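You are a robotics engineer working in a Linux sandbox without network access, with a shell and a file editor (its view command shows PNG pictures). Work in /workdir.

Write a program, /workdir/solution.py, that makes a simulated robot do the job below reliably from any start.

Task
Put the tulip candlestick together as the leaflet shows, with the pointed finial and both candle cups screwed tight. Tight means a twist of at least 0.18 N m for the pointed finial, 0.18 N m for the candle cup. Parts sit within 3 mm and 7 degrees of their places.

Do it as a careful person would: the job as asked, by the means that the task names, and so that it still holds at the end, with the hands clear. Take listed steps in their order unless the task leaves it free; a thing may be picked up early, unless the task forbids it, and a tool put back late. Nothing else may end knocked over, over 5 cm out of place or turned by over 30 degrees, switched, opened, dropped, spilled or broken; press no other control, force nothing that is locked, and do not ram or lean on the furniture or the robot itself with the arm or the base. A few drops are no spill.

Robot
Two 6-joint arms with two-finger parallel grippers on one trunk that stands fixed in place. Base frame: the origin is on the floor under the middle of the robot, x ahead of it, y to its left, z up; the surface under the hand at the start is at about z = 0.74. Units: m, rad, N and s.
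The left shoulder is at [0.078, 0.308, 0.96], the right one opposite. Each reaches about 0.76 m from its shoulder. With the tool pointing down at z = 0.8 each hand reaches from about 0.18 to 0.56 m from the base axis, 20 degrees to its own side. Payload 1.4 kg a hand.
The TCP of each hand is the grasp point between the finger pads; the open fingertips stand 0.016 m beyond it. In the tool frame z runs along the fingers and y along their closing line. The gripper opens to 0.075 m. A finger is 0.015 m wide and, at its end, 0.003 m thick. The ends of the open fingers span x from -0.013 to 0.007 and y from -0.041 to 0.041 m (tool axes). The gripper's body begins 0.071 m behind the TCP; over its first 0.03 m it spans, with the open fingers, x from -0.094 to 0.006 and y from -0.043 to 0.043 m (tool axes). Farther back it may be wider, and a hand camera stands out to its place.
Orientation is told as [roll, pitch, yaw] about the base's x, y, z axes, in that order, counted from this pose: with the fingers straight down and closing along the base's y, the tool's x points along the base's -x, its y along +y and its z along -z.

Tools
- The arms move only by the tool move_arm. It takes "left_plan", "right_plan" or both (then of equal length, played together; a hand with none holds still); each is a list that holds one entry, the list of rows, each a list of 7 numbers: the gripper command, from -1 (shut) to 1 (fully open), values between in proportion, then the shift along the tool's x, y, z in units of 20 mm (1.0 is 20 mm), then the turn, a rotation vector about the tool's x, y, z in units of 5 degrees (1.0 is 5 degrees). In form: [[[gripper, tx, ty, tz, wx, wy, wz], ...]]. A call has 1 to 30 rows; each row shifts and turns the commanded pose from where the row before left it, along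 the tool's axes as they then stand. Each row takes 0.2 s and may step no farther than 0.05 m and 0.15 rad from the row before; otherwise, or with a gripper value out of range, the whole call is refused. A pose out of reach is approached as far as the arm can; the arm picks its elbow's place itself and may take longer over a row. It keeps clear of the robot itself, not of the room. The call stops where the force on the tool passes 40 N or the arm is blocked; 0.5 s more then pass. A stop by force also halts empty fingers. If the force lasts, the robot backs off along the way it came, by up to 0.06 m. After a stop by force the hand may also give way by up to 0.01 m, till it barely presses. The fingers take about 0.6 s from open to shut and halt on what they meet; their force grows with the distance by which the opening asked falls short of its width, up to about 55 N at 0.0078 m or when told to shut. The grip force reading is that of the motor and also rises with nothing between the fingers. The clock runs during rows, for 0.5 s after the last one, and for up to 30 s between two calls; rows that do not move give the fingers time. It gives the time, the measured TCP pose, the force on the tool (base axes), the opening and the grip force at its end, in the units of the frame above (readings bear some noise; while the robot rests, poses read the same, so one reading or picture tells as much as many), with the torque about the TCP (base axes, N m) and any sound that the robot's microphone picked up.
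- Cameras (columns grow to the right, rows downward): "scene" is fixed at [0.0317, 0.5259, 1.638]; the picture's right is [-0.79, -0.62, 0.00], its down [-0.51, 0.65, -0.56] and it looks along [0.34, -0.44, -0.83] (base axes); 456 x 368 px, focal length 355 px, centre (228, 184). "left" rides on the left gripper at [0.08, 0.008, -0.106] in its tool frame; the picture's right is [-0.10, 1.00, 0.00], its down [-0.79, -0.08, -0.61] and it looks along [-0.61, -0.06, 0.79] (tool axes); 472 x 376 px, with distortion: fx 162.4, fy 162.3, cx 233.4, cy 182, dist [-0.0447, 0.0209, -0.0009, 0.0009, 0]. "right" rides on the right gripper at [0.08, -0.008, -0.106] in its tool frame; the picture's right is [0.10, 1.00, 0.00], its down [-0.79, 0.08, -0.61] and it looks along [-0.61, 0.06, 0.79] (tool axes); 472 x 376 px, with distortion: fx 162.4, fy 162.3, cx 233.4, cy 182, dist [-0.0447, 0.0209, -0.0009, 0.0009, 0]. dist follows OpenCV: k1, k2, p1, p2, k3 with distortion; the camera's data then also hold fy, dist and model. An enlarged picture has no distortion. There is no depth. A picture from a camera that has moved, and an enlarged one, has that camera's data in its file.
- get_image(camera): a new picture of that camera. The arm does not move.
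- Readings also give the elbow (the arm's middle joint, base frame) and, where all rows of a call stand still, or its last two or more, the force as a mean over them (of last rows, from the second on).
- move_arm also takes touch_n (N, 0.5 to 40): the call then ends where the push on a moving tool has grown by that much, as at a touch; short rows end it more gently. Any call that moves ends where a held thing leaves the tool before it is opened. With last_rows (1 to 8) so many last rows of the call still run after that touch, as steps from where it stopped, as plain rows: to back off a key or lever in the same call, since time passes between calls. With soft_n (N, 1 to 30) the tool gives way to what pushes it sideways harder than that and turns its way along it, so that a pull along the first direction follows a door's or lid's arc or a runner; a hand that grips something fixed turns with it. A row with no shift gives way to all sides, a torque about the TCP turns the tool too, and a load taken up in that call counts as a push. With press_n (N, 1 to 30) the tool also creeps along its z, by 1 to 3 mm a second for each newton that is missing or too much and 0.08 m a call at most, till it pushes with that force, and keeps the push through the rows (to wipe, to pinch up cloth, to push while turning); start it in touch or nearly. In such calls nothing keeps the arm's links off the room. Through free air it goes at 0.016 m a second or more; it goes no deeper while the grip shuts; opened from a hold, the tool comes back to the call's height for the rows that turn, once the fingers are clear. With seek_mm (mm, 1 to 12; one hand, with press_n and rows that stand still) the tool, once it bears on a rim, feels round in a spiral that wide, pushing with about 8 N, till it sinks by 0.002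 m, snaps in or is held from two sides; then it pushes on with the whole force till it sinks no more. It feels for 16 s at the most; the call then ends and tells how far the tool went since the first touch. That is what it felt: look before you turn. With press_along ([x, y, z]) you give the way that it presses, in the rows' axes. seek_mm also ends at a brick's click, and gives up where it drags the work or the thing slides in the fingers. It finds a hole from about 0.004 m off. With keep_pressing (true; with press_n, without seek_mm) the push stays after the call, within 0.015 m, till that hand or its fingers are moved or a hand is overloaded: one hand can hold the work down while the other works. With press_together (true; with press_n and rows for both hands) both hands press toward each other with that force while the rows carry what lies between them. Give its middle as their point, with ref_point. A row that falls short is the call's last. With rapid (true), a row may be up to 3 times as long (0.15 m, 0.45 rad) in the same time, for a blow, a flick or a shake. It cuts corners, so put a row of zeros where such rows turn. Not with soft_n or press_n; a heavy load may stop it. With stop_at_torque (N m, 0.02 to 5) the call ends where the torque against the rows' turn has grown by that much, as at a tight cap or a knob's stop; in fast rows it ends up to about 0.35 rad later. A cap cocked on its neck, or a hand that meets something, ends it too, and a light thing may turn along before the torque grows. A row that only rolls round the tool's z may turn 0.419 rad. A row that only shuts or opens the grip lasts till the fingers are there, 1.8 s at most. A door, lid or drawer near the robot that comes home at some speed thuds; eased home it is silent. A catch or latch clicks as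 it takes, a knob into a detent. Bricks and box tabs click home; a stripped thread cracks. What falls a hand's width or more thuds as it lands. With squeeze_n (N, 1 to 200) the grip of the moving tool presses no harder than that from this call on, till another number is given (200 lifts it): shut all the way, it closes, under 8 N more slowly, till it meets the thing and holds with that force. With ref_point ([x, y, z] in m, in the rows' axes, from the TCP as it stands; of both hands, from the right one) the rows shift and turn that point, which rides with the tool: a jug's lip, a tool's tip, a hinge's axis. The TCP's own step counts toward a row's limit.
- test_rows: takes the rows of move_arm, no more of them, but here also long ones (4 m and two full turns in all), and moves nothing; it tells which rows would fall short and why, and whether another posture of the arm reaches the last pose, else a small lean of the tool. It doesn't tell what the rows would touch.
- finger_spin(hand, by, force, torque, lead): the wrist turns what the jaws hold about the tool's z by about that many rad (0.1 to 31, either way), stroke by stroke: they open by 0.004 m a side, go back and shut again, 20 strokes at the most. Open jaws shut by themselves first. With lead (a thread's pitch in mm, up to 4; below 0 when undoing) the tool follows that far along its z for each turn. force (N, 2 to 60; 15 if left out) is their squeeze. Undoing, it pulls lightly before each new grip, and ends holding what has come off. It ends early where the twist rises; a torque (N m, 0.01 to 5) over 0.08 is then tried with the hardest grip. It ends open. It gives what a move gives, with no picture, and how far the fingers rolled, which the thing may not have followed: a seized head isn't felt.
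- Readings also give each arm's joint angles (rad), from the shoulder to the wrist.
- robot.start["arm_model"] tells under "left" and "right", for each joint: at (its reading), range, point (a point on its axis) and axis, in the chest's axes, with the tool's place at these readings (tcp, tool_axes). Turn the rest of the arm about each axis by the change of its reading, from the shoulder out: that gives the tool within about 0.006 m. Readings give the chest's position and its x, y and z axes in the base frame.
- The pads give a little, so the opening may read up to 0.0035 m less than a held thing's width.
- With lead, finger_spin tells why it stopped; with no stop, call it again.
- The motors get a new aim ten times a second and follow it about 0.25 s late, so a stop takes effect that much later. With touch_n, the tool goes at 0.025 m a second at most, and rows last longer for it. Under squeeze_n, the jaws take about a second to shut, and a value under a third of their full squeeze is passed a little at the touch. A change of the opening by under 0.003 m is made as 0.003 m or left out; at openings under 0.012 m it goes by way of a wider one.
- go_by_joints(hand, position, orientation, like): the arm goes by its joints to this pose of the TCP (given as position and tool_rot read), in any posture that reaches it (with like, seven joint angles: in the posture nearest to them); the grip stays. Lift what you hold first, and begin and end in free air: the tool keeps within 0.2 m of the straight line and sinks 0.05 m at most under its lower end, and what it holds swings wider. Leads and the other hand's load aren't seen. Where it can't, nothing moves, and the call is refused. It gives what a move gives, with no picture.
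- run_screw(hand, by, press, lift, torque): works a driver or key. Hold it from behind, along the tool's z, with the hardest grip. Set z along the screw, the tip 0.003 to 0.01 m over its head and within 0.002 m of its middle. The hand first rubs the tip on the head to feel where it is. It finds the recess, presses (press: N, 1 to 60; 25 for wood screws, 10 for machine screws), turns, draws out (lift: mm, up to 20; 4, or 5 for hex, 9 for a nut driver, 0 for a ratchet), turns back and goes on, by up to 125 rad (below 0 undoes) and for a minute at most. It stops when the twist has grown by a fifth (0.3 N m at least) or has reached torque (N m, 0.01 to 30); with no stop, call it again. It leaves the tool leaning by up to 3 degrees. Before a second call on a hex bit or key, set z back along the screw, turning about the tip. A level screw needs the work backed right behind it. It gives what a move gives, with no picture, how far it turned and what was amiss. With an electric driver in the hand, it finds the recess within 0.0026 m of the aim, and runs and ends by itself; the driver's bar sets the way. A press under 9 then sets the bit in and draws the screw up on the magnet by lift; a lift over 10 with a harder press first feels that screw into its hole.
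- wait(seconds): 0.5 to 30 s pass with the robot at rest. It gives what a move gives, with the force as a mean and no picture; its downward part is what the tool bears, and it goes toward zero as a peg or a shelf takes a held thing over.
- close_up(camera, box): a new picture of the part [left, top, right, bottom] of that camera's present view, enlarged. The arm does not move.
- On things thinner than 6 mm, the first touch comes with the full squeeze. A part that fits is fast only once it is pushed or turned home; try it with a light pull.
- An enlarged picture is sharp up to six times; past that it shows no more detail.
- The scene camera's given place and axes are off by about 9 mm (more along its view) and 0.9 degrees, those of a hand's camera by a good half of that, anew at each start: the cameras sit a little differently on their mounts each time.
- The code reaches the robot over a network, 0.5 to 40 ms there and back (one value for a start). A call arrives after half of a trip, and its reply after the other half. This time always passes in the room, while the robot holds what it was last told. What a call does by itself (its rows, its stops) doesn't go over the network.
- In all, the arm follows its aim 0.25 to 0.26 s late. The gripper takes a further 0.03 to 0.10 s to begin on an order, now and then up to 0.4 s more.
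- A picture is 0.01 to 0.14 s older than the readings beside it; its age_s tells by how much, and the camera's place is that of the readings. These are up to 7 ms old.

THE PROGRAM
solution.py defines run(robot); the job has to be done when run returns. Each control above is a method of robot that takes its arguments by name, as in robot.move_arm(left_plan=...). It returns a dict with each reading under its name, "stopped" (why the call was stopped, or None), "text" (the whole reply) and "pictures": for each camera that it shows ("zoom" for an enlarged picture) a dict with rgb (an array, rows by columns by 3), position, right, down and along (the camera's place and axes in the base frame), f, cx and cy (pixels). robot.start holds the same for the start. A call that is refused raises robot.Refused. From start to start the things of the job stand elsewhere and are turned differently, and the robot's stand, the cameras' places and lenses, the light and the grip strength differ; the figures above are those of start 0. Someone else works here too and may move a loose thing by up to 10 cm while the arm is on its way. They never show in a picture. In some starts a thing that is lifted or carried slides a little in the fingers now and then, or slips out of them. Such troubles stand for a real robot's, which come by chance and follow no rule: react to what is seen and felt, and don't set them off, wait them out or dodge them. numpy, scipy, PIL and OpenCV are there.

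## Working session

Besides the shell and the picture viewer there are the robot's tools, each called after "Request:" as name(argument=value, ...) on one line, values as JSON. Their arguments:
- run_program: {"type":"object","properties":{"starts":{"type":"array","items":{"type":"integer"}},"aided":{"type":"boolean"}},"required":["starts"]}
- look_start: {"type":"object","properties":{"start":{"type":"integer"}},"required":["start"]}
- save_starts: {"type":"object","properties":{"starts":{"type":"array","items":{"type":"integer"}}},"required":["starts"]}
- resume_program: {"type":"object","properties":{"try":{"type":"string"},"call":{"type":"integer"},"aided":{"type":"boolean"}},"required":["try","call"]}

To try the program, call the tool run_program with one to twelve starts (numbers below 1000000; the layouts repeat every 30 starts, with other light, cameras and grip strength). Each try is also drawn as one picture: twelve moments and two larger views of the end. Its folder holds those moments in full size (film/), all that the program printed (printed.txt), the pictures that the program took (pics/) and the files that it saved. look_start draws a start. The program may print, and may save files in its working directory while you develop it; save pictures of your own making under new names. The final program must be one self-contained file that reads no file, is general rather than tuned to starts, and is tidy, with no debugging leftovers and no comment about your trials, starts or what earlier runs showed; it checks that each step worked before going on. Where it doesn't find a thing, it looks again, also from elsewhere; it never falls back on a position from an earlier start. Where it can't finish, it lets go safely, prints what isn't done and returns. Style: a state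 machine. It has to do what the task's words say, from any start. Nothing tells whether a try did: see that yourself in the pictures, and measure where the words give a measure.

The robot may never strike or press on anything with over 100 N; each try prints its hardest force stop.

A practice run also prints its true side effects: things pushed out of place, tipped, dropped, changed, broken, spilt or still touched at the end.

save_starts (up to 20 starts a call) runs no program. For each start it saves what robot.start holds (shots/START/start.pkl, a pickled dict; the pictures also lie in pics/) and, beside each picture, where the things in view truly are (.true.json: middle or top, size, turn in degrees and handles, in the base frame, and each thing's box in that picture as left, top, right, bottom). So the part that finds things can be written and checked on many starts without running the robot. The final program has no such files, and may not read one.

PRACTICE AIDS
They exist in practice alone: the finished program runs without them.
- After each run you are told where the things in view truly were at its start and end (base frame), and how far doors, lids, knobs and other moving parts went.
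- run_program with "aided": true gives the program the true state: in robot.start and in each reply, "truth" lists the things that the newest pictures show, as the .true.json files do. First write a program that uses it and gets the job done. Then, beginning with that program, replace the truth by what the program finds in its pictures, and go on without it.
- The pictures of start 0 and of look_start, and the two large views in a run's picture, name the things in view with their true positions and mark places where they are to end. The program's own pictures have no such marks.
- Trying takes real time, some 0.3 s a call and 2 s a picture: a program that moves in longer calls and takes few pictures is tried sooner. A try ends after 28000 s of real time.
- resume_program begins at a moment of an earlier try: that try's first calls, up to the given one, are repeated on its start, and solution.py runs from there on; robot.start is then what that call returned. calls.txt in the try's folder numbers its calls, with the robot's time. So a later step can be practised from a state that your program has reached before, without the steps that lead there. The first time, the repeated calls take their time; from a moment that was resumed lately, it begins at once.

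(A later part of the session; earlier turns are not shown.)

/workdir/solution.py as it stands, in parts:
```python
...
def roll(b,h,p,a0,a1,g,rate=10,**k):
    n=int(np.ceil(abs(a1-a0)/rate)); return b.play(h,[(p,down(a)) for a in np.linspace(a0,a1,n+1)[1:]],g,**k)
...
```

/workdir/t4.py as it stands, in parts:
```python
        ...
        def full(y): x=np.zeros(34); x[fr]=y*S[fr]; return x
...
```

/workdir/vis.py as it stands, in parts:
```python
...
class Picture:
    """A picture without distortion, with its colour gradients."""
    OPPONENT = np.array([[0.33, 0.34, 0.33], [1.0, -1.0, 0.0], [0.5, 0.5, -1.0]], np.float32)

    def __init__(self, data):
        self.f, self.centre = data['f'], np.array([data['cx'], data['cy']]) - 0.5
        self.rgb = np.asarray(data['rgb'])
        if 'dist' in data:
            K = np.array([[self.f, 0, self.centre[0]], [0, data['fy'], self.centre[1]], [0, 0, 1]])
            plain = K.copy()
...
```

View /workdir/tmp/a.png

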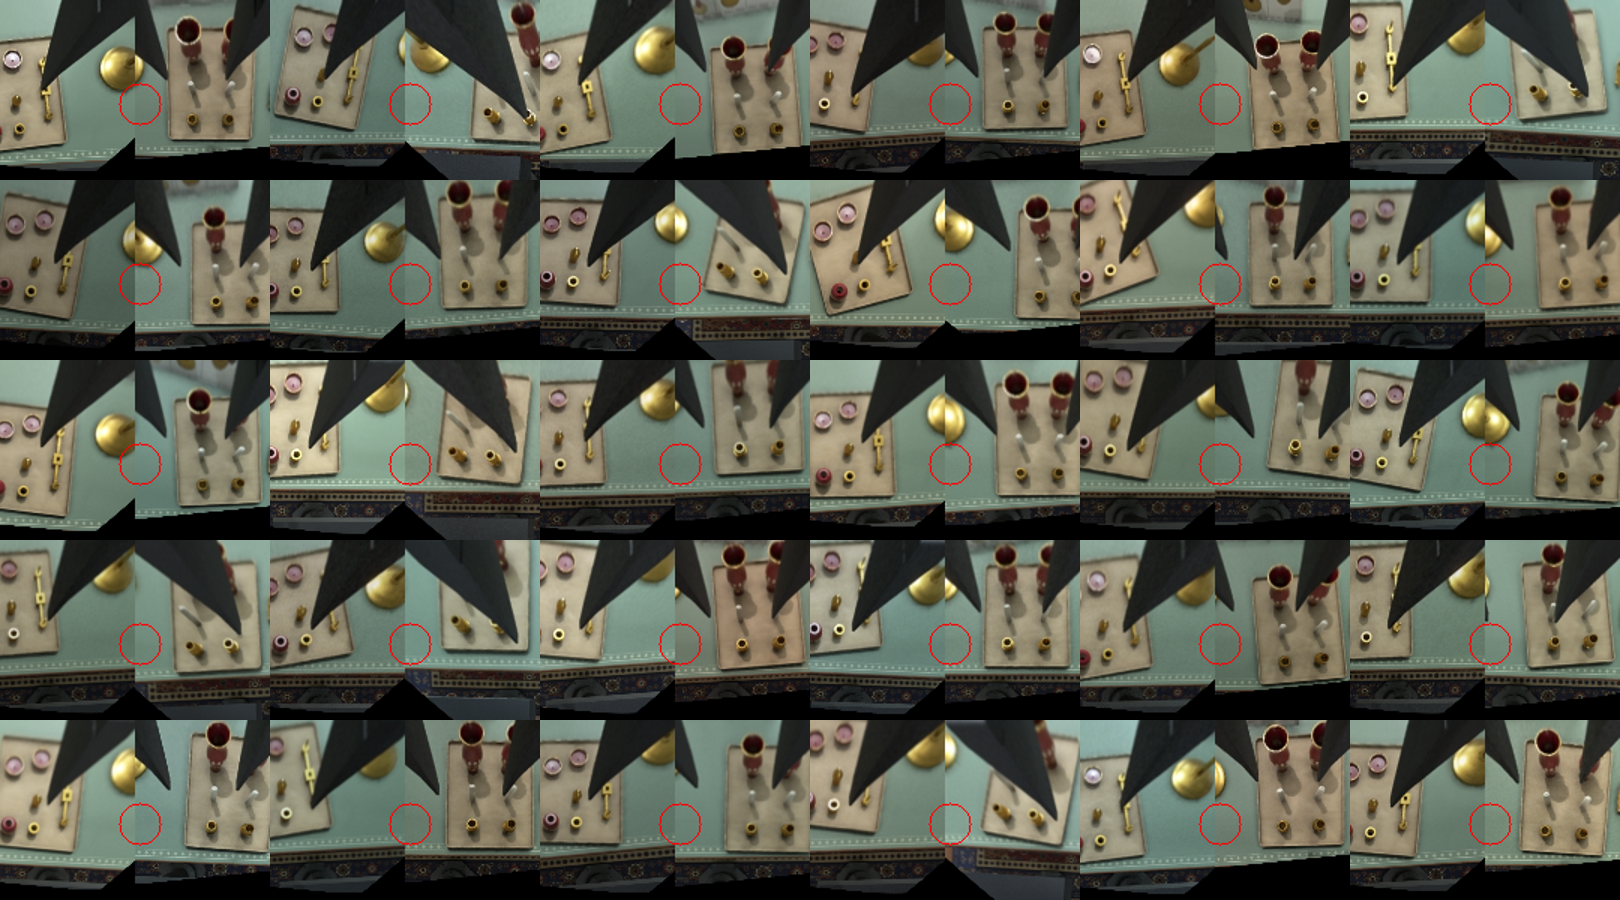

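```bash
mkdir -p /workdir/src; cd /workdir/src; cat > a_head.py <<'EOF'
"""Puts the tulip candlestick together.

One hand carries a part while the other watches from the side. Parts are found and aligned by fitting
the edges of their shapes to the hand cameras' pictures. `Job` is the state machine.
"""
import itertools
from dataclasses import dataclass

import cv2
import numpy as np
from scipy.optimize import least_squares
from scipy.spatial import ConvexHull

MM = 0.001
DEG = np.pi / 180
UP = np.array([0.0, 0.0, 1.0])
TABLE = 0.74
TRAY = TABLE + 6 * MM
WIDE_OPEN = 75 * MM


class Setback(Exception):
    """A step did not go as planned."""


# ---------------------------------------------------------------- geometry

def unit(v):
    v = np.asarray(v, float)
    return v / np.maximum(np.linalg.norm(v, axis=-1, keepdims=True), 1e-12)


def turn(vector):
    return cv2.Rodrigues(np.array(vector, float))[0]


def turn_of(axes):
    skew = (axes - axes.T)[[2, 0, 1], [1, 2, 0]] / 2
    return skew if np.trace(axes) > 2.999 else cv2.Rodrigues(np.array(axes))[0].ravel()


def pose(position=(0, 0, 0), axes=np.eye(3)):
    T = np.eye(4)
    T[:3, :3], T[:3, 3] = axes, position
    return T


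def upright(position, yaw=0.0):
    return pose(position, turn(yaw * UP))


def inv(T):
    return pose(-T[:3, :3].T @ T[:3, 3], T[:3, :3].T)


def apply(T, points):
    return np.asarray(points, float) @ T[:3, :3].T + T[:3, 3]


def moved(T, step, centre):
    """T shifted by step[:3] and turned by step[3:] about `centre`, both in base axes."""
    return pose(centre + step[:3], turn(step[3:])) @ pose(-centre) @ T


def blend(A, B, share):
    return pose(A[:3, 3] + share * (B[:3, 3] - A[:3, 3]), turn(share * turn_of(B[:3, :3] @ A[:3, :3].T)) @ A[:3, :3])


def apart(A, B):
    """Distance and angle between two poses."""
    return np.linalg.norm(A[:3, 3] - B[:3, 3]), np.linalg.norm(turn_of(A[:3, :3] @ B[:3, :3].T))


def heading(v):
    return np.arctan2(v[1], v[0])


def towards(yaw):
    return np.array([np.cos(yaw), np.sin(yaw), 0.0])


def wrap(angle, period=2 * np.pi):
    return (angle + period / 2) % period - period / 2


def tilt_of(T):
    return np.arccos(np.clip(T[2, 2], -1, 1))


def hand_axes(yaw, pitch=0.0):
    """Tool axes with the fingers pointing down, leaning by `pitch` towards `yaw`."""
    return turn(yaw * UP) @ turn([0, -pitch, 0]) @ np.diag([-1.0, 1.0, -1.0])


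# ---------------------------------------------------------------- shapes
# An edge row holds: point, tangent, the normals of its two faces, whether it is a crease, its spacing.

class Lathe:
    """A turned solid. The profile (r, z in mm) runs out along the bottom, up the outside and back in."""

    def __init__(self, profile, lines=(), spacing=1.0):
        self.a = np.array(profile, float) * MM
        self.b = np.roll(self.a, -1, axis=0)
        along = unit(self.b - self.a)
        self.n = np.stack([along[:, 1], -along[:, 0]], 1)
        self.spacing = spacing * MM
        rows = []
        for j, (r, z) in enumerate(self.a):
            if r > 0:
                count = int(max(12, 2 * np.pi * r / self.spacing))
                angle = np.arange(count) * 2 * np.pi / count
                out = np.stack([np.cos(angle), np.sin(angle), 0 * angle], 1)
                crease = self.n[j - 1] @ self.n[j] < 0.8 or j in lines
                faces = [n[0] * out + n[1] * UP for n in (self.n[j - 1], self.n[j])]
                rows.append(np.hstack([r * out + z * UP, np.cross(UP, out), *faces,
                                       np.tile([crease, self.spacing], (count, 1))]))
        self.edges = np.vstack(rows)
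        self.corners = self.edges[::4, :3]

    def flanks(self, eye):
        """Edge rows along the lines where the curved sides turn away from the eye."""
        far = max(np.hypot(*eye[:2]), 1e-6)
        rows = [np.zeros((0, 14))]
        for a, b, n in zip(self.a, self.b, self.n):
            cosine = (n[0] * a[0] - n[1] * (eye[2] - a[1])) / (n[0] * far) if n[0] > 0.05 else 1
            if abs(cosine) >= 1:
                continue
            count = max(1, round(np.linalg.norm(b - a) / self.spacing))
            rz = a + (np.arange(count)[:, None] + 0.5) / count * (b - a)
            for angle in heading(eye) + np.arccos(cosine) * np.array([-1, 1]):
                out = towards(angle)
                normal = n[0] * out + n[1] * UP
                rest = np.concatenate([n[0] * UP - n[1] * out, normal, normal, [1, self.spacing]])
                rows.append(np.hstack([rz[:, :1] * out + rz[:, 1:] * UP, np.tile(rest, (count, 1))]))
        return np.vstack(rows)

    def hides(self, p, eye):
        d = eye - p
        (nr, nz), c = self.n.T, (self.n * self.a).sum(1)
        k0, k1 = c - nz * p[:, 2:], -nz * d[:, 2:]
        dd, pd, pp = [(u[:, :2] * v[:, :2]).sum(1)[:, None] for u, v in ((d, d), (p, d), (p, p))]
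        A, B, C = nr ** 2 * dd - k1 ** 2, nr ** 2 * pd - k0 * k1, nr ** 2 * pp - k0 ** 2
        disc = np.where(nr == 0, 0, B ** 2 - A * C)
        A = np.where(np.abs(A) < 1e-15, 1e-15, A)
        low, high = np.minimum(self.a, self.b) - 1e-6, np.maximum(self.a, self.b) + 1e-6
        hidden = np.zeros(len(p), bool)
        for sign in (-1, 1):
            t = (-B + sign * np.sqrt(np.abs(disc))) / A
            r, z = np.sqrt(np.abs(pp + 2 * pd * t + dd * t * t)), p[:, 2:] + t * d[:, 2:]
            hidden |= ((disc >= 0) & (t > 0) & (t < 1) & (r > low[:, 0]) & (r < high[:, 0])
                       & (z > low[:, 1]) & (z < high[:, 1])).any(1)
        return hidden


class Block:
    """A convex solid given by its corners (mm). `drawn` adds closed lines on faces as (normal, corners)."""

    def __init__(self, corners, drawn=(), spacing=1.0, creases=True):
        self.corners = np.array(corners, float) * MM
        hull = ConvexHull(self.corners)
        self.planes = np.unique(hull.equations.round(9), axis=0)
        lines = []
        for i, face in enumerate(hull.simplices):
            for k, j in enumerate(hull.neighbors[i]):
                n1, n2 = hull.equations[i, :3], hull.equations[j, :3]
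                if j > i and n1 @ n2 < 0.9999:
                    lines.append((*self.corners[np.delete(face, k)], n1, n2, creases and n1 @ n2 < 0.9))
        for normal, loop in drawn:
            loop = np.array(loop, float) * MM
            lines += [(a, b, normal, normal, True) for a, b in zip(loop, np.roll(loop, -1, axis=0))]
        rows = []
        for a, b, n1, n2, crease in lines:
            count = max(1, round(np.linalg.norm(b - a) / (spacing * MM)))
            rest = np.concatenate([unit(b - a), n1, n2, [crease, spacing * MM]])
            rows.append(np.hstack([a + (np.arange(count)[:, None] + 0.5) / count * (b - a), np.tile(rest, (count, 1))]))
        self.edges = np.vstack(rows)

    def flanks(self, eye):
        return np.zeros((0, 14))

    def hides(self, p, eye):
        height = p @ self.planes[:, :3].T + self.planes[:, 3]
        rate = (eye - p) @ self.planes[:, :3].T
        t = -height / np.where(np.abs(rate) < 1e-12, 1e-12, rate)
        return np.where(rate < 0, t, 0).max(1).clip(0) < np.where(rate >= 0, t, 1).min(1).clip(None, 1)


class Shape(list):
    """Solids with their poses in one rigid frame."""

    @classmethod
    def of(cls, *solids):
        return cls((solid, np.eye(4)) for solid in solids)

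    def __add__(self, other):
        return Shape([*self, *other])

    def placed(self, T):
        return Shape((solid, T @ place) for solid, place in self)

    def at(self, x, y=0, z=0):
        return self.placed(pose(np.array([x, y, z]) * MM))

    def corners(self):
        return np.vstack([apply(place, solid.corners) for solid, place in self])

    def hides(self, points, eye):
        hidden = np.zeros(len(points), bool)
        for solid, place in self:
            back = inv(place)
            hidden[~hidden] = solid.hides(apply(back, points[~hidden]), apply(back, eye))
        return hidden

    def outline(self, eye):
        """The edges that face the eye, as rows of point, tangent, outward normal and spacing."""
        found = []
        for solid, place in self:
            local, fixed = apply(inv(place), eye), solid.edges
            one, two = [((local - fixed[:, :3]) * fixed[:, i:i + 3]).sum(1) > 0 for i in (6, 9)]
            rows = np.vstack([fixed[(one != two) | (one & (fixed[:, 12] > 0))], solid.flanks(local)])
            axes = place[:3, :3].T
            found.append(np.column_stack([apply(place, rows[:, :3]), rows[:, 3:6] @ axes,
                                          unit(rows[:, 6:9] + rows[:, 9:12]) @ axes, rows[:, 13]]))
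        return np.vstack(found)


def oblong(x, y, z):
    return [(i * x / 2, j * y / 2, z) for i, j in ((1, 1), (-1, 1), (-1, -1), (1, -1))]


def turned(*profile, **options):
    return Shape.of(Lathe(profile, **options))


def stud(bottom, top):
    return turned((0, bottom), (2.85, bottom), (2.85, top - 1), (2, top), (0, top), spacing=0.6)


def rod(x0, x1):
    section = [(i * y, 7 + j * z) for i in (-1, 1) for j in (-1, 1) for y, z in ((4.9, 3.2), (2.2, 5.9))]
    return Shape.of(Block([(x, y, z) for x in (x0, x1) for y, z in section], spacing=1.5))


def finger(side):
    tip = [(6.4, 0, 15), (-4.1, 0, 15), (6.4, 2.8, 15), (-4.1, 2.8, 15)]
    waist = [(5.6, -0.6, -6.5), (-22.6, 0, -6.5), (5.6, 6.8, -6.5), (-22.6, 5.4, -6.5)]
    root = [(7.7, 3, -56), (-72.9, 4.7, -56), (7.7, 24.2, -56), (-72.9, 12.3, -56)]
    return Shape.of(*[Block(np.array(corners) * [1, side, 1], spacing=spacing, creases=False)
                      for corners, spacing in ((tip + waist, 0.5), (waist + root, 1.5))])


FINGERS = finger(1), finger(-1)
PALM = Shape.of(Block(list(itertools.product((-94, 12), (-55, 55), (-66, -200))), spacing=10))
CAMERA = Shape.of(Block(list(itertools.product((55, 105), (-32, 32), (-88, -135))), spacing=10))


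def fingers(gap):
    return FINGERS[0].placed(pose([0, gap / 2, 0])) + FINGERS[1].placed(pose([0, -gap / 2, 0]))


EOF
cat > b_parts.py <<'EOF'
# ---------------------------------------------------------------- the candlestick (sizes in mm)

@dataclass(eq=False)
class Kind:
    name: str
    shape: Shape
    colour: str
    side: str = 'left'      # the hand on whose side it lies
    width: float = 0        # between the fingers
    grip_z: float = 0       # height on the part at which the pads take it
    grip_depth: float = 8   # how far beyond the TCP that point lies
    squeeze: float = 20     # N
    clear: float = 0        # height over its seat from which it is clear of the candlestick
    entry: float = 0        # height over its seat at which the close fit begins
    thread: float = 0       # height over its seat that is left to screw down
    round: bool = True

    def __post_init__(self):
        corners = self.shape.corners()
        self.height = corners[:, 2].max()
        self.radius = np.hypot(*corners[:, :2].T).max()
        self.middle = self.height / 2 * UP
        self.size = np.linalg.norm(corners - self.middle, axis=1).max()


STEM = turned((0, 1.3), (72, 1.3), (72, 7.3), (62, 12.1), (60.5, 12), (50, 18.2), (40, 21.8), (17.8, 24.3), (17.8, 25.3),
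              (17.1, 27), (7.8, 27), (7.8, 94), (0, 94), lines=(4,), spacing=1.5) + stud(106.3, 120.7)
KEY = Shape.of(Block(oblong(12.7, 9.2, 94) + oblong(12.7, 9.2, 102.7) + oblong(10.2, 6.5, 106.3), spacing=0.5))
HUB = Shape.of(Block(oblong(33, 28, 0) + oblong(33, 28, 14), drawn=[(UP, oblong(14.4, 10.4, 14))]))
BOSS = turned((0, 0), (10.5, 0), (12, 1.5), (12, 12.5), (10.5, 14), (0, 14)) + stud(14, 36)
SPAN = 85

FOOT = Kind('foot', STEM, 'brass', width=15.8, grip_z=72, grip_depth=4, squeeze=200)
BALL = Kind('ball', turned((10.3, 0), (15.9, 0), (20.4, 4.2), (23.3, 9.2), (24.9, 15.2), (25.8, 20.3), (26.4, 21),
                           (25.8, 21.7), (24.9, 26.8), (23.3, 32.8), (20.4, 37.8), (15.9, 42), (10.3, 42), (8.5, 39.5),
                           (8.5, 2.5)),
            'red', width=51, grip_z=21, grip_depth=7, clear=93, entry=79)
COLLAR = Kind('collar', turned((10.3, 0), (15.5, 0), (16, 1.2), (16, 3.8), (14.6, 6), (15.3, 9), (16, 12), (15.3, 15),
                               (14.6, 18), (16, 19.8), (16, 24), (10.4, 24), (8.5, 21.5), (8.5, 2.5)),
              'brass', width=31, grip_z=15, clear=51, entry=37)
ARM = Kind('arm', HUB + rod(16.5, 74) + rod(-16.5, -74) + BOSS.at(SPAN) + BOSS.at(-SPAN),
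           'brass', width=28, grip_z=9, grip_depth=9, squeeze=40, clear=27, entry=12.5, round=False)
FINIAL = Kind('finial', turned((3.3, 0), (13, 0), (13, 15), (15, 20), (15, 28), (9.9, 35.8), (2, 44), (0, 44), (0, 16),
                               (2.9, 16), (2.9, 1)),
              'brass', width=29, grip_z=24, grip_depth=6, clear=12.7, entry=12.7, thread=6)
DISH = Kind('drip dish', turned((3.4, 0), (19.5, 0), (29, 7.3), (29, 16), (26, 16), (25, 7.5), (3.4, 7.5)),
            'red', width=57, grip_z=11.5, grip_depth=7, clear=22, entry=22)
CUP = Kind('candle cup', turned((3.3, 0), (11.5, 0), (11.9, 14), (19, 14.9), (20.5, 16.3), (20.5, 18), (15.5, 18.5),
                                (15.6, 32), (13.9, 40), (10.9, 40), (9.5, 38), (9.5, 21), (0, 21), (0, 18), (2.9, 18),
                                (2.9, 1)),
           'brass', 'right', width=30.6, grip_z=29, clear=14.5, entry=14.5, thread=6)
CANDLE = Kind('candle', turned((0, 0), (8.5, 0), (9, 1.3), (9, 58), (4, 64), (0, 64)),
              'white', 'right', width=17, grip_z=40, grip_depth=6, squeeze=12, clear=19, entry=19)
SHADE = Kind('shade', turned((17, 0), (20, 0), (19.8, 20.5), (20.7, 21.4), (26.2, 33), (29.5, 41.3), (30, 49),
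                             (27.8, 57.7), (25.4, 68), (24.7, 76.7), (26, 85.4), (29.3, 91.7), (27, 92), (22.3, 77),
                             (27, 50), (16.5, 22), (16.5, 1)),
             'red', 'right', width=57, grip_z=47, grip_depth=4, clear=72, entry=22)


@dataclass(eq=False)
class Step:
    kind: Kind
    x: float
    z: float

    @property
    def seat(self):
        return pose(np.array([self.x, 0, self.z]) * MM)


STEPS = [Step(BALL, 0, 28), Step(COLLAR, 0, 70), Step(ARM, 0, 94), Step(FINIAL, 0, 108)] + [
    Step(kind, x, z) for kind, z in ((DISH, 108), (CUP, 115.5), (CANDLE, 136.5), (SHADE, 133.5)) for x in (SPAN, -SPAN)]


EOF
cat > c_vision.py <<'EOF'
# ---------------------------------------------------------------- vision

class Picture:
    """A picture without distortion, with its colour gradients."""
    OPPONENT = np.array([[0.33, 0.34, 0.33], [1.0, -1.0, 0.0], [0.5, 0.5, -1.0]], np.float32)

    def __init__(self, data, balance=(1, 1, 1)):
        self.f, self.centre = data['f'], np.array([data['cx'], data['cy']]) - 0.5
        rgb = np.asarray(data['rgb'])
        if data.get('dist') is not None:
            lens = np.array([[self.f, 0, self.centre[0]], [0, data['fy'], self.centre[1]], [0, 0, 1]])
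            plain = lens.copy()
            plain[1, 1] = self.f
            rgb = cv2.undistort(rgb, lens, np.array(data['dist'], float), None, plain)
        self.rgb = rgb.astype(np.float32) * np.array(balance, np.float32)
        self.size = np.array(rgb.shape[1::-1])
        colour = cv2.GaussianBlur(self.rgb @ self.OPPONENT.T, (0, 0), 0.9)
        self.gx = cv2.Sobel(colour, cv2.CV_32F, 1, 0, scale=0.125)
        self.gy = cv2.Sobel(colour, cv2.CV_32F, 0, 1, scale=0.125)
        self.maps = self.masks = None

    def project(self, points):
        return points[..., :2] / np.maximum(points[..., 2:], 1e-3) * self.f + self.centre

    def inside(self, uv, margin=3):
        return ((uv > margin) & (uv < self.size - 1 - margin)).all(-1)

    @staticmethod
    def sample(image, uv):
        uv = uv.astype(np.float32)
        return cv2.remap(image, uv[..., 0], uv[..., 1], cv2.INTER_LINEAR)

    def mask(self, colour):
        if self.masks is None:
            hue, sat, value = cv2.split(cv2.cvtColor(cv2.GaussianBlur(self.rgb, (0, 0), 0.8), cv2.COLOR_RGB2HSV))
            hue = (hue + 90) % 360 - 90
            self.masks = {name: found.astype(np.float32) for name, found in dict(
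                brass=(hue > 25) & (hue < 68) & (value > 25) & ((sat > 0.47) | (sat > 0.3) & (value > 200)),
                red=(hue > -60) & (value > 20) & ((hue < 5) & (sat > 0.1) | (hue < 18) & (sat > 0.4)),
                white=(sat < 0.12) & (value > 80),
                green=(hue > 85) & (hue < 200) & (sat > 0.07) & (value > 35)).items()}
        return self.masks[colour]

    def edges_across(self, uv, normal, reach):
        """For each point the strongest edges along its normal: offsets in pixels and qualities from 0 to 1."""
        steps = np.arange(-reach - 1, reach + 2)
        where = uv[:, None] + steps[None, :, None] * normal[:, None]
        gx, gy = self.sample(self.gx, where), self.sample(self.gy, where)
        nx, ny = normal[:, None, None, 0], normal[:, None, None, 1]
        across, along = np.linalg.norm(gx * nx + gy * ny, axis=2), np.linalg.norm(gy * nx - gx * ny, axis=2)
        before, here, after = across[:, :-2], across[:, 1:-1], across[:, 2:]
        strength = np.where((here >= before) & (here > after), here - 2 * along[:, 1:-1], 0).clip(0)
        offset = steps[1:-1] + (0.5 * (after - before) / np.maximum(2 * here - before - after, 1e-6)).clip(-1, 1)
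        best = np.argsort(-strength, axis=1)[:, :4]
        strength = np.take_along_axis(strength, best, 1)
        return np.take_along_axis(offset, best, 1), strength ** 2 / (strength ** 2 + 9)

    def edge_maps(self):
        """At half size, for eight directions: how much more of an edge there is than round about."""
        if self.maps is None:
            maps = []
            for angle in np.arange(8) * np.pi / 8:
                c, s = np.float32(np.cos(angle)), np.float32(np.sin(angle))
                strength = (np.linalg.norm(self.gx * c + self.gy * s, axis=2)
                            - 1.5 * np.linalg.norm(self.gy * c - self.gx * s, axis=2)).clip(0)
                quality = cv2.GaussianBlur(cv2.dilate(strength ** 2 / (strength ** 2 + 16), np.ones((3, 3))), (0, 0), 1.2)
                maps.append((quality - 0.7 * cv2.blur(quality, (17, 17)))[::2, ::2])
            self.maps = np.array(maps)
        return self.maps


class Rigid:
    """Something whose pose a fit may change, with its uncertainty in mm and degrees."""

    def __init__(self, T, side=1e-3, up=1e-3, tilt=1e-3, yaw=1e-3):
        self.T = T
        self.loosen(side, up, tilt, yaw)

    def loosen(self, side=1e-3, up=1e-3, tilt=1e-3, yaw=1e-3):
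        self.weight = 1 / np.array([side * MM, side * MM, up * MM, tilt * DEG, tilt * DEG, yaw * DEG]) ** 2
        return self


class Body(Rigid):
    def __init__(self, shape, T, *spread):
        super().__init__(T, *spread)
        self.shape, self.support, self.count = shape, 0.0, 0

    def solids(self):
        return self.shape.placed(self.T)


class View(Rigid):
    """Pictures from one camera pose, widest first. `gripper` is the camera's own hand in its frame."""

    def __init__(self, T, pictures, gripper):
        super().__init__(T)
        self.pictures, self.gripper = pictures, gripper

    def pixels(self, picture, points):
        return picture.project(apply(inv(self.T), points))

    def rays(self, picture, uv):
        return unit(np.column_stack([(uv - picture.centre) / picture.f, np.ones(len(uv))]) @ self.T[:3, :3].T)

    def sight(self, solids, screens, pictures):
        """Per picture the visible edge points, their pixels and normals, and how far they move per metre."""
        eye, axes = self.T[:3, 3], self.T[:3, :3]
        rows = solids.outline(eye)
        local = (rows[:, :3] - eye) @ axes
        screens = solids + screens + self.gripper.placed(self.T)
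        left = local[:, 2] > 0.02
        for picture in pictures[::-1]:
            uv = picture.project(local)
            inside = left & picture.inside(uv)
            left &= ~inside
            stride = np.maximum(1, np.round(2.5 * local[:, 2] / (picture.f * rows[:, 9])))
            use = np.flatnonzero(inside & (np.arange(len(rows)) % stride == 0))
            probe = rows[use, :3] + 0.15 * MM * rows[use, 6:9] + 0.3 * MM * unit(eye - rows[use, :3])
            use = use[~screens.hides(probe, eye)]
            if len(use) > 2:
                plane = np.cross(local[use], rows[use, 3:6] @ axes)
                plane /= np.maximum(np.linalg.norm(plane[:, :2], axis=1, keepdims=True), 1e-12)
                yield picture, rows[use, :3], uv[use], plane[:, :2], plane * picture.f / local[use, 2:] @ axes.T

    def slide(self, solids, reach, screens=Shape(), level=0):
        """The sideways shift, up to `reach`, that lays the outline best on the picture, and its score."""
        for picture, points, uv, normal, _ in self.sight(solids, screens, [self.pictures[level]]):
            depth = apply(inv(self.T), points.mean(0))[2]
            n = int(min(60, reach * picture.f / depth / 2)) + 1
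            maps = np.pad(picture.edge_maps(), ((0, 0), (n, n + 1), (n, n + 1)))
            bins = np.round(np.arctan2(normal[:, 1], normal[:, 0]) / np.pi * 8).astype(int) % 8
            total = np.zeros((2 * n + 1, 2 * n + 1), np.float32)
            for b, (u, v) in zip(bins, np.round(uv / 2).astype(int)):
                total += maps[b, v:v + 2 * n + 1, u:u + 2 * n + 1]
            v, u = np.unravel_index(total.argmax(), total.shape)
            return self.T[:3, :2] @ (np.array([u, v]) - n) * 2 * depth / picture.f, total.max() / (len(uv) + 10)
        return np.zeros(3), 0.0

    def cover(self, picture, solids):
        image = np.zeros(picture.size[::-1], np.uint8)
        for solid, place in solids:
            uv = self.pixels(picture, apply(place, solid.corners)).clip(-5000, 5000)
            cv2.fillConvexPoly(image, cv2.convexHull(uv.round().astype(np.int32)), 1)
        return image

    def colour_match(self, solids, colour):
        """How much more the colour fills the shape than its surroundings, and the share of it in view."""
        picture = self.pictures[0]
        shape, free = self.cover(picture, solids), self.cover(picture, self.gripper.placed(self.T)) == 0
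        inner = (shape > 0) & free
        outer = (cv2.dilate(shape, np.ones((13, 13))) > cv2.dilate(shape, np.ones((5, 5)))) & free
        if inner.sum() < 10 or outer.sum() < 10:
            return 0.0, 0.0
        framed = picture.inside(self.pixels(picture, solids.corners()), 0).mean()
        mask = picture.mask(colour)
        return mask[inner].mean() - mask[outer].mean(), framed * inner.sum() / shape.sum()


def fit(bodies, views, screens=Shape(), passes=((10, 1), (5, 1), (8, 9), (4, 9), (3, 9))):
    """Moves bodies and views, each within its uncertainty, until the edges agree with the pictures.

    A pass is the search range in pixels and the number of each view's pictures that it uses.
    """
    items = bodies + views
    weight = np.concatenate([item.weight for item in items])
    total = np.zeros(len(weight))
    for reach, levels in passes:
        centres = [body.T[:3, 3] for body in bodies] + [bodies[0].T[:3, 3]] * len(views)
        found = []
        for (b, body), (v, view) in itertools.product(enumerate(bodies), enumerate(views, len(bodies))):
            others = sum((other.solids() for other in bodies if other is not body), screens)
            for picture, points, uv, normal, pull in view.sight(body.solids(), others, view.pictures[:levels]):
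                J = np.zeros((len(uv), len(weight)))
                for k, sign in ((b, 1), (v, -1)):
                    J[:, 6 * k:6 * k + 6] = sign * np.hstack([pull, np.cross(points - centres[k], pull)])
                found.append((J, *picture.edges_across(uv, normal, reach), np.full(len(uv), b)))
        if not found:
            continue
        J, offset, quality, owner = [np.concatenate(column) for column in zip(*found)]
        step = np.zeros(len(weight))
        for width in np.geomspace(reach / 2, max(0.7, reach / 6), 8):
            miss = offset - (J @ step)[:, None]
            like = quality * np.exp(-0.5 * (miss / width) ** 2)
            like /= (like.sum(1, keepdims=True) + 0.3) * 8 * width ** 2
            step += np.linalg.solve((J.T * like.sum(1)) @ J + np.diag(weight),
                                    J.T @ (like * miss).sum(1) - weight * (total + step))
        total += step
        for item, change, centre in zip(items, step.reshape(-1, 6), centres):
            item.T = moved(item.T, change, centre)
        agreement = (quality * np.exp(-0.5 * (offset - (J @ step)[:, None]) ** 2)).max(1)
        for b, body in enumerate(bodies):
            body.count = (owner == b).sum()
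            body.support = agreement[owner == b].sum() / (body.count + 5)
    return bodies[0]


def best_fit(shape, starts, spread, view, reach, screens=Shape()):
    """The best of the fits that begin at the given poses, each first slid sideways."""
    results = []
    for T in starts:
        shift, score = view.slide(shape.placed(T), reach, screens)
        results.append((score, pose(shift) @ T))
    results.sort(key=lambda result: -result[0])
    return max((fit([Body(shape, T, *spread)], [view], screens) for _, T in results[:3]), key=lambda body: body.support)


EOF
```

```text
(no output)
```

```bash
cd /workdir; ls; wc -l src/*; cat src/a_head.py
```

```text
__pycache__
calib.py
dv.py
exp.py
fcal.py
footcal.py
gcal.py
grid.py
kin.py
lib.py
models.py
mont.py
pics
runs
shots
solution.py
src
start0
t1.py
t2.py
t3.py
t4.py
t5.py
tmp
truth.py
vis.py
  260 src/a_head.py
   74 src/b_parts.py
  207 src/c_vision.py
  541 total
"""Puts the tulip candlestick together.

One hand carries a part while the other watches from the side. Parts are found and aligned by fitting
the edges of their shapes to the hand cameras' pictures. `Job` is the state machine.
"""
import itertools
from dataclasses import dataclass

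import cv2
import numpy as np
from scipy.optimize import least_squares
from scipy.spatial import ConvexHull

MM = 0.001
DEG = np.pi / 180
UP = np.array([0.0, 0.0, 1.0])
TABLE = 0.74
TRAY = TABLE + 6 * MM
WIDE_OPEN = 75 * MM


class Setback(Exception):
    """A step did not go as planned."""


# ---------------------------------------------------------------- geometry

def unit(v):
    v = np.asarray(v, float)
    return v / np.maximum(np.linalg.norm(v, axis=-1, keepdims=True), 1e-12)


def turn(vector):
    return cv2.Rodrigues(np.array(vector, float))[0]


def turn_of(axes):
    skew = (axes - axes.T)[[2, 0, 1], [1, 2, 0]] / 2
    return skew if np.trace(axes) > 2.999 else cv2.Rodrigues(np.array(axes))[0].ravel()


def pose(position=(0, 0, 0), axes=np.eye(3)):
    T = np.eye(4)
    T[:3, :3], T[:3, 3] = axes, position
    return T


def upright(position, yaw=0.0):
    return pose(position, turn(yaw * UP))


def inv(T):
    return pose(-T[:3, :3].T @ T[:3, 3], T[:3, :3].T)


def apply(T, points):
    return np.asarray(points, float) @ T[:3, :3].T + T[:3, 3]


def moved(T, step, centre):
    """T shifted by step[:3] and turned by step[3:] about `centre`, both in base axes."""
    return pose(centre + step[:3], turn(step[3:])) @ pose(-centre) @ T


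def blend(A, B, share):
    return pose(A[:3, 3] + share * (B[:3, 3] - A[:3, 3]), turn(share * turn_of(B[:3, :3] @ A[:3, :3].T)) @ A[:3, :3])


def apart(A, B):
    """Distance and angle between two poses."""
    return np.linalg.norm(A[:3, 3] - B[:3, 3]), np.linalg.norm(turn_of(A[:3, :3] @ B[:3, :3].T))


def heading(v):
    return np.arctan2(v[1], v[0])


def towards(yaw):
    return np.array([np.cos(yaw), np.sin(yaw), 0.0])


def wrap(angle, period=2 * np.pi):
    return (angle + period / 2) % period - period / 2


def tilt_of(T):
    return np.arccos(np.clip(T[2, 2], -1, 1))


def hand_axes(yaw, pitch=0.0):
    """Tool axes with the fingers pointing down, leaning by `pitch` towards `yaw`."""
    return turn(yaw * UP) @ turn([0, -pitch, 0]) @ np.diag([-1.0, 1.0, -1.0])


# ---------------------------------------------------------------- shapes
# An edge row holds: point, tangent, the normals of its two faces, whether it is a crease, its spacing.

class Lathe:
    """A turned solid. The profile (r, z in mm) runs out along the bottom, up the outside and back in."""

    def __init__(self, profile, lines=(), spacing=1.0):
        self.a = np.array(profile, float) * MM
        self.b = np.roll(self.a, -1, axis=0)
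        along = unit(self.b - self.a)
        self.n = np.stack([along[:, 1], -along[:, 0]], 1)
        self.spacing = spacing * MM
        rows = []
        for j, (r, z) in enumerate(self.a):
            if r > 0:
                count = int(max(12, 2 * np.pi * r / self.spacing))
                angle = np.arange(count) * 2 * np.pi / count
                out = np.stack([np.cos(angle), np.sin(angle), 0 * angle], 1)
                crease = self.n[j - 1] @ self.n[j] < 0.8 or j in lines
                faces = [n[0] * out + n[1] * UP for n in (self.n[j - 1], self.n[j])]
                rows.append(np.hstack([r * out + z * UP, np.cross(UP, out), *faces,
                                       np.tile([crease, self.spacing], (count, 1))]))
        self.edges = np.vstack(rows)
        self.corners = self.edges[::4, :3]

    def flanks(self, eye):
        """Edge rows along the lines where the curved sides turn away from the eye."""
        far = max(np.hypot(*eye[:2]), 1e-6)
        rows = [np.zeros((0, 14))]
        for a, b, n in zip(self.a, self.b, self.n):
            cosine = (n[0] * a[0] - n[1] * (eye[2] - a[1])) / (n[0] * far) if n[0] > 0.05 else 1
            if abs(cosine) >= 1:
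                continue
            count = max(1, round(np.linalg.norm(b - a) / self.spacing))
            rz = a + (np.arange(count)[:, None] + 0.5) / count * (b - a)
            for angle in heading(eye) + np.arccos(cosine) * np.array([-1, 1]):
                out = towards(angle)
                normal = n[0] * out + n[1] * UP
                rest = np.concatenate([n[0] * UP - n[1] * out, normal, normal, [1, self.spacing]])
                rows.append(np.hstack([rz[:, :1] * out + rz[:, 1:] * UP, np.tile(rest, (count, 1))]))
        return np.vstack(rows)

    def hides(self, p, eye):
        d = eye - p
        (nr, nz), c = self.n.T, (self.n * self.a).sum(1)
        k0, k1 = c - nz * p[:, 2:], -nz * d[:, 2:]
        dd, pd, pp = [(u[:, :2] * v[:, :2]).sum(1)[:, None] for u, v in ((d, d), (p, d), (p, p))]
        A, B, C = nr ** 2 * dd - k1 ** 2, nr ** 2 * pd - k0 * k1, nr ** 2 * pp - k0 ** 2
        disc = np.where(nr == 0, 0, B ** 2 - A * C)
        A = np.where(np.abs(A) < 1e-15, 1e-15, A)
        low, high = np.minimum(self.a, self.b) - 1e-6, np.maximum(self.a, self.b) + 1e-6
        hidden = np.zeros(len(p), bool)
        for sign in (-1, 1):
            t = (-B + sign * np.sqrt(np.abs(disc))) / A
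            r, z = np.sqrt(np.abs(pp + 2 * pd * t + dd * t * t)), p[:, 2:] + t * d[:, 2:]
            hidden |= ((disc >= 0) & (t > 0) & (t < 1) & (r > low[:, 0]) & (r < high[:, 0])
                       & (z > low[:, 1]) & (z < high[:, 1])).any(1)
        return hidden


class Block:
    """A convex solid given by its corners (mm). `drawn` adds closed lines on faces as (normal, corners)."""

    def __init__(self, corners, drawn=(), spacing=1.0, creases=True):
        self.corners = np.array(corners, float) * MM
        hull = ConvexHull(self.corners)
        self.planes = np.unique(hull.equations.round(9), axis=0)
        lines = []
        for i, face in enumerate(hull.simplices):
            for k, j in enumerate(hull.neighbors[i]):
                n1, n2 = hull.equations[i, :3], hull.equations[j, :3]
                if j > i and n1 @ n2 < 0.9999:
                    lines.append((*self.corners[np.delete(face, k)], n1, n2, creases and n1 @ n2 < 0.9))
        for normal, loop in drawn:
            loop = np.array(loop, float) * MM
            lines += [(a, b, normal, normal, True) for a, b in zip(loop, np.roll(loop, -1, axis=0))]
        rows = []
        for a, b, n1, n2, crease in lines:
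            count = max(1, round(np.linalg.norm(b - a) / (spacing * MM)))
            rest = np.concatenate([unit(b - a), n1, n2, [crease, spacing * MM]])
            rows.append(np.hstack([a + (np.arange(count)[:, None] + 0.5) / count * (b - a), np.tile(rest, (count, 1))]))
        self.edges = np.vstack(rows)

    def flanks(self, eye):
        return np.zeros((0, 14))

    def hides(self, p, eye):
        height = p @ self.planes[:, :3].T + self.planes[:, 3]
        rate = (eye - p) @ self.planes[:, :3].T
        t = -height / np.where(np.abs(rate) < 1e-12, 1e-12, rate)
        return np.where(rate < 0, t, 0).max(1).clip(0) < np.where(rate >= 0, t, 1).min(1).clip(None, 1)


class Shape(list):
    """Solids with their poses in one rigid frame."""

    @classmethod
    def of(cls, *solids):
        return cls((solid, np.eye(4)) for solid in solids)

    def __add__(self, other):
        return Shape([*self, *other])

    def placed(self, T):
        return Shape((solid, T @ place) for solid, place in self)

    def at(self, x, y=0, z=0):
        return self.placed(pose(np.array([x, y, z]) * MM))

    def corners(self):
        return np.vstack([apply(place, solid.corners) for solid, place in self])

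    def hides(self, points, eye):
        hidden = np.zeros(len(points), bool)
        for solid, place in self:
            back = inv(place)
            hidden[~hidden] = solid.hides(apply(back, points[~hidden]), apply(back, eye))
        return hidden

    def outline(self, eye):
        """The edges that face the eye, as rows of point, tangent, outward normal and spacing."""
        found = []
        for solid, place in self:
            local, fixed = apply(inv(place), eye), solid.edges
            one, two = [((local - fixed[:, :3]) * fixed[:, i:i + 3]).sum(1) > 0 for i in (6, 9)]
            rows = np.vstack([fixed[(one != two) | (one & (fixed[:, 12] > 0))], solid.flanks(local)])
            axes = place[:3, :3].T
            found.append(np.column_stack([apply(place, rows[:, :3]), rows[:, 3:6] @ axes,
                                          unit(rows[:, 6:9] + rows[:, 9:12]) @ axes, rows[:, 13]]))
        return np.vstack(found)


def oblong(x, y, z):
    return [(i * x / 2, j * y / 2, z) for i, j in ((1, 1), (-1, 1), (-1, -1), (1, -1))]


def turned(*profile, **options):
    return Shape.of(Lathe(profile, **options))


def stud(bottom, top):
    return turned((0, bottom), (2.85, bottom), (2.85, top - 1), (2, top), (0, top), spacing=0.6)


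def rod(x0, x1):
    section = [(i * y, 7 + j * z) for i in (-1, 1) for j in (-1, 1) for y, z in ((4.9, 3.2), (2.2, 5.9))]
    return Shape.of(Block([(x, y, z) for x in (x0, x1) for y, z in section], spacing=1.5))


def finger(side):
    tip = [(6.4, 0, 15), (-4.1, 0, 15), (6.4, 2.8, 15), (-4.1, 2.8, 15)]
    waist = [(5.6, -0.6, -6.5), (-22.6, 0, -6.5), (5.6, 6.8, -6.5), (-22.6, 5.4, -6.5)]
    root = [(7.7, 3, -56), (-72.9, 4.7, -56), (7.7, 24.2, -56), (-72.9, 12.3, -56)]
    return Shape.of(*[Block(np.array(corners) * [1, side, 1], spacing=spacing, creases=False)
                      for corners, spacing in ((tip + waist, 0.5), (waist + root, 1.5))])


FINGERS = finger(1), finger(-1)
PALM = Shape.of(Block(list(itertools.product((-94, 12), (-55, 55), (-66, -200))), spacing=10))
CAMERA = Shape.of(Block(list(itertools.product((55, 105), (-32, 32), (-88, -135))), spacing=10))


def fingers(gap):
    return FINGERS[0].placed(pose([0, gap / 2, 0])) + FINGERS[1].placed(pose([0, -gap / 2, 0]))
```

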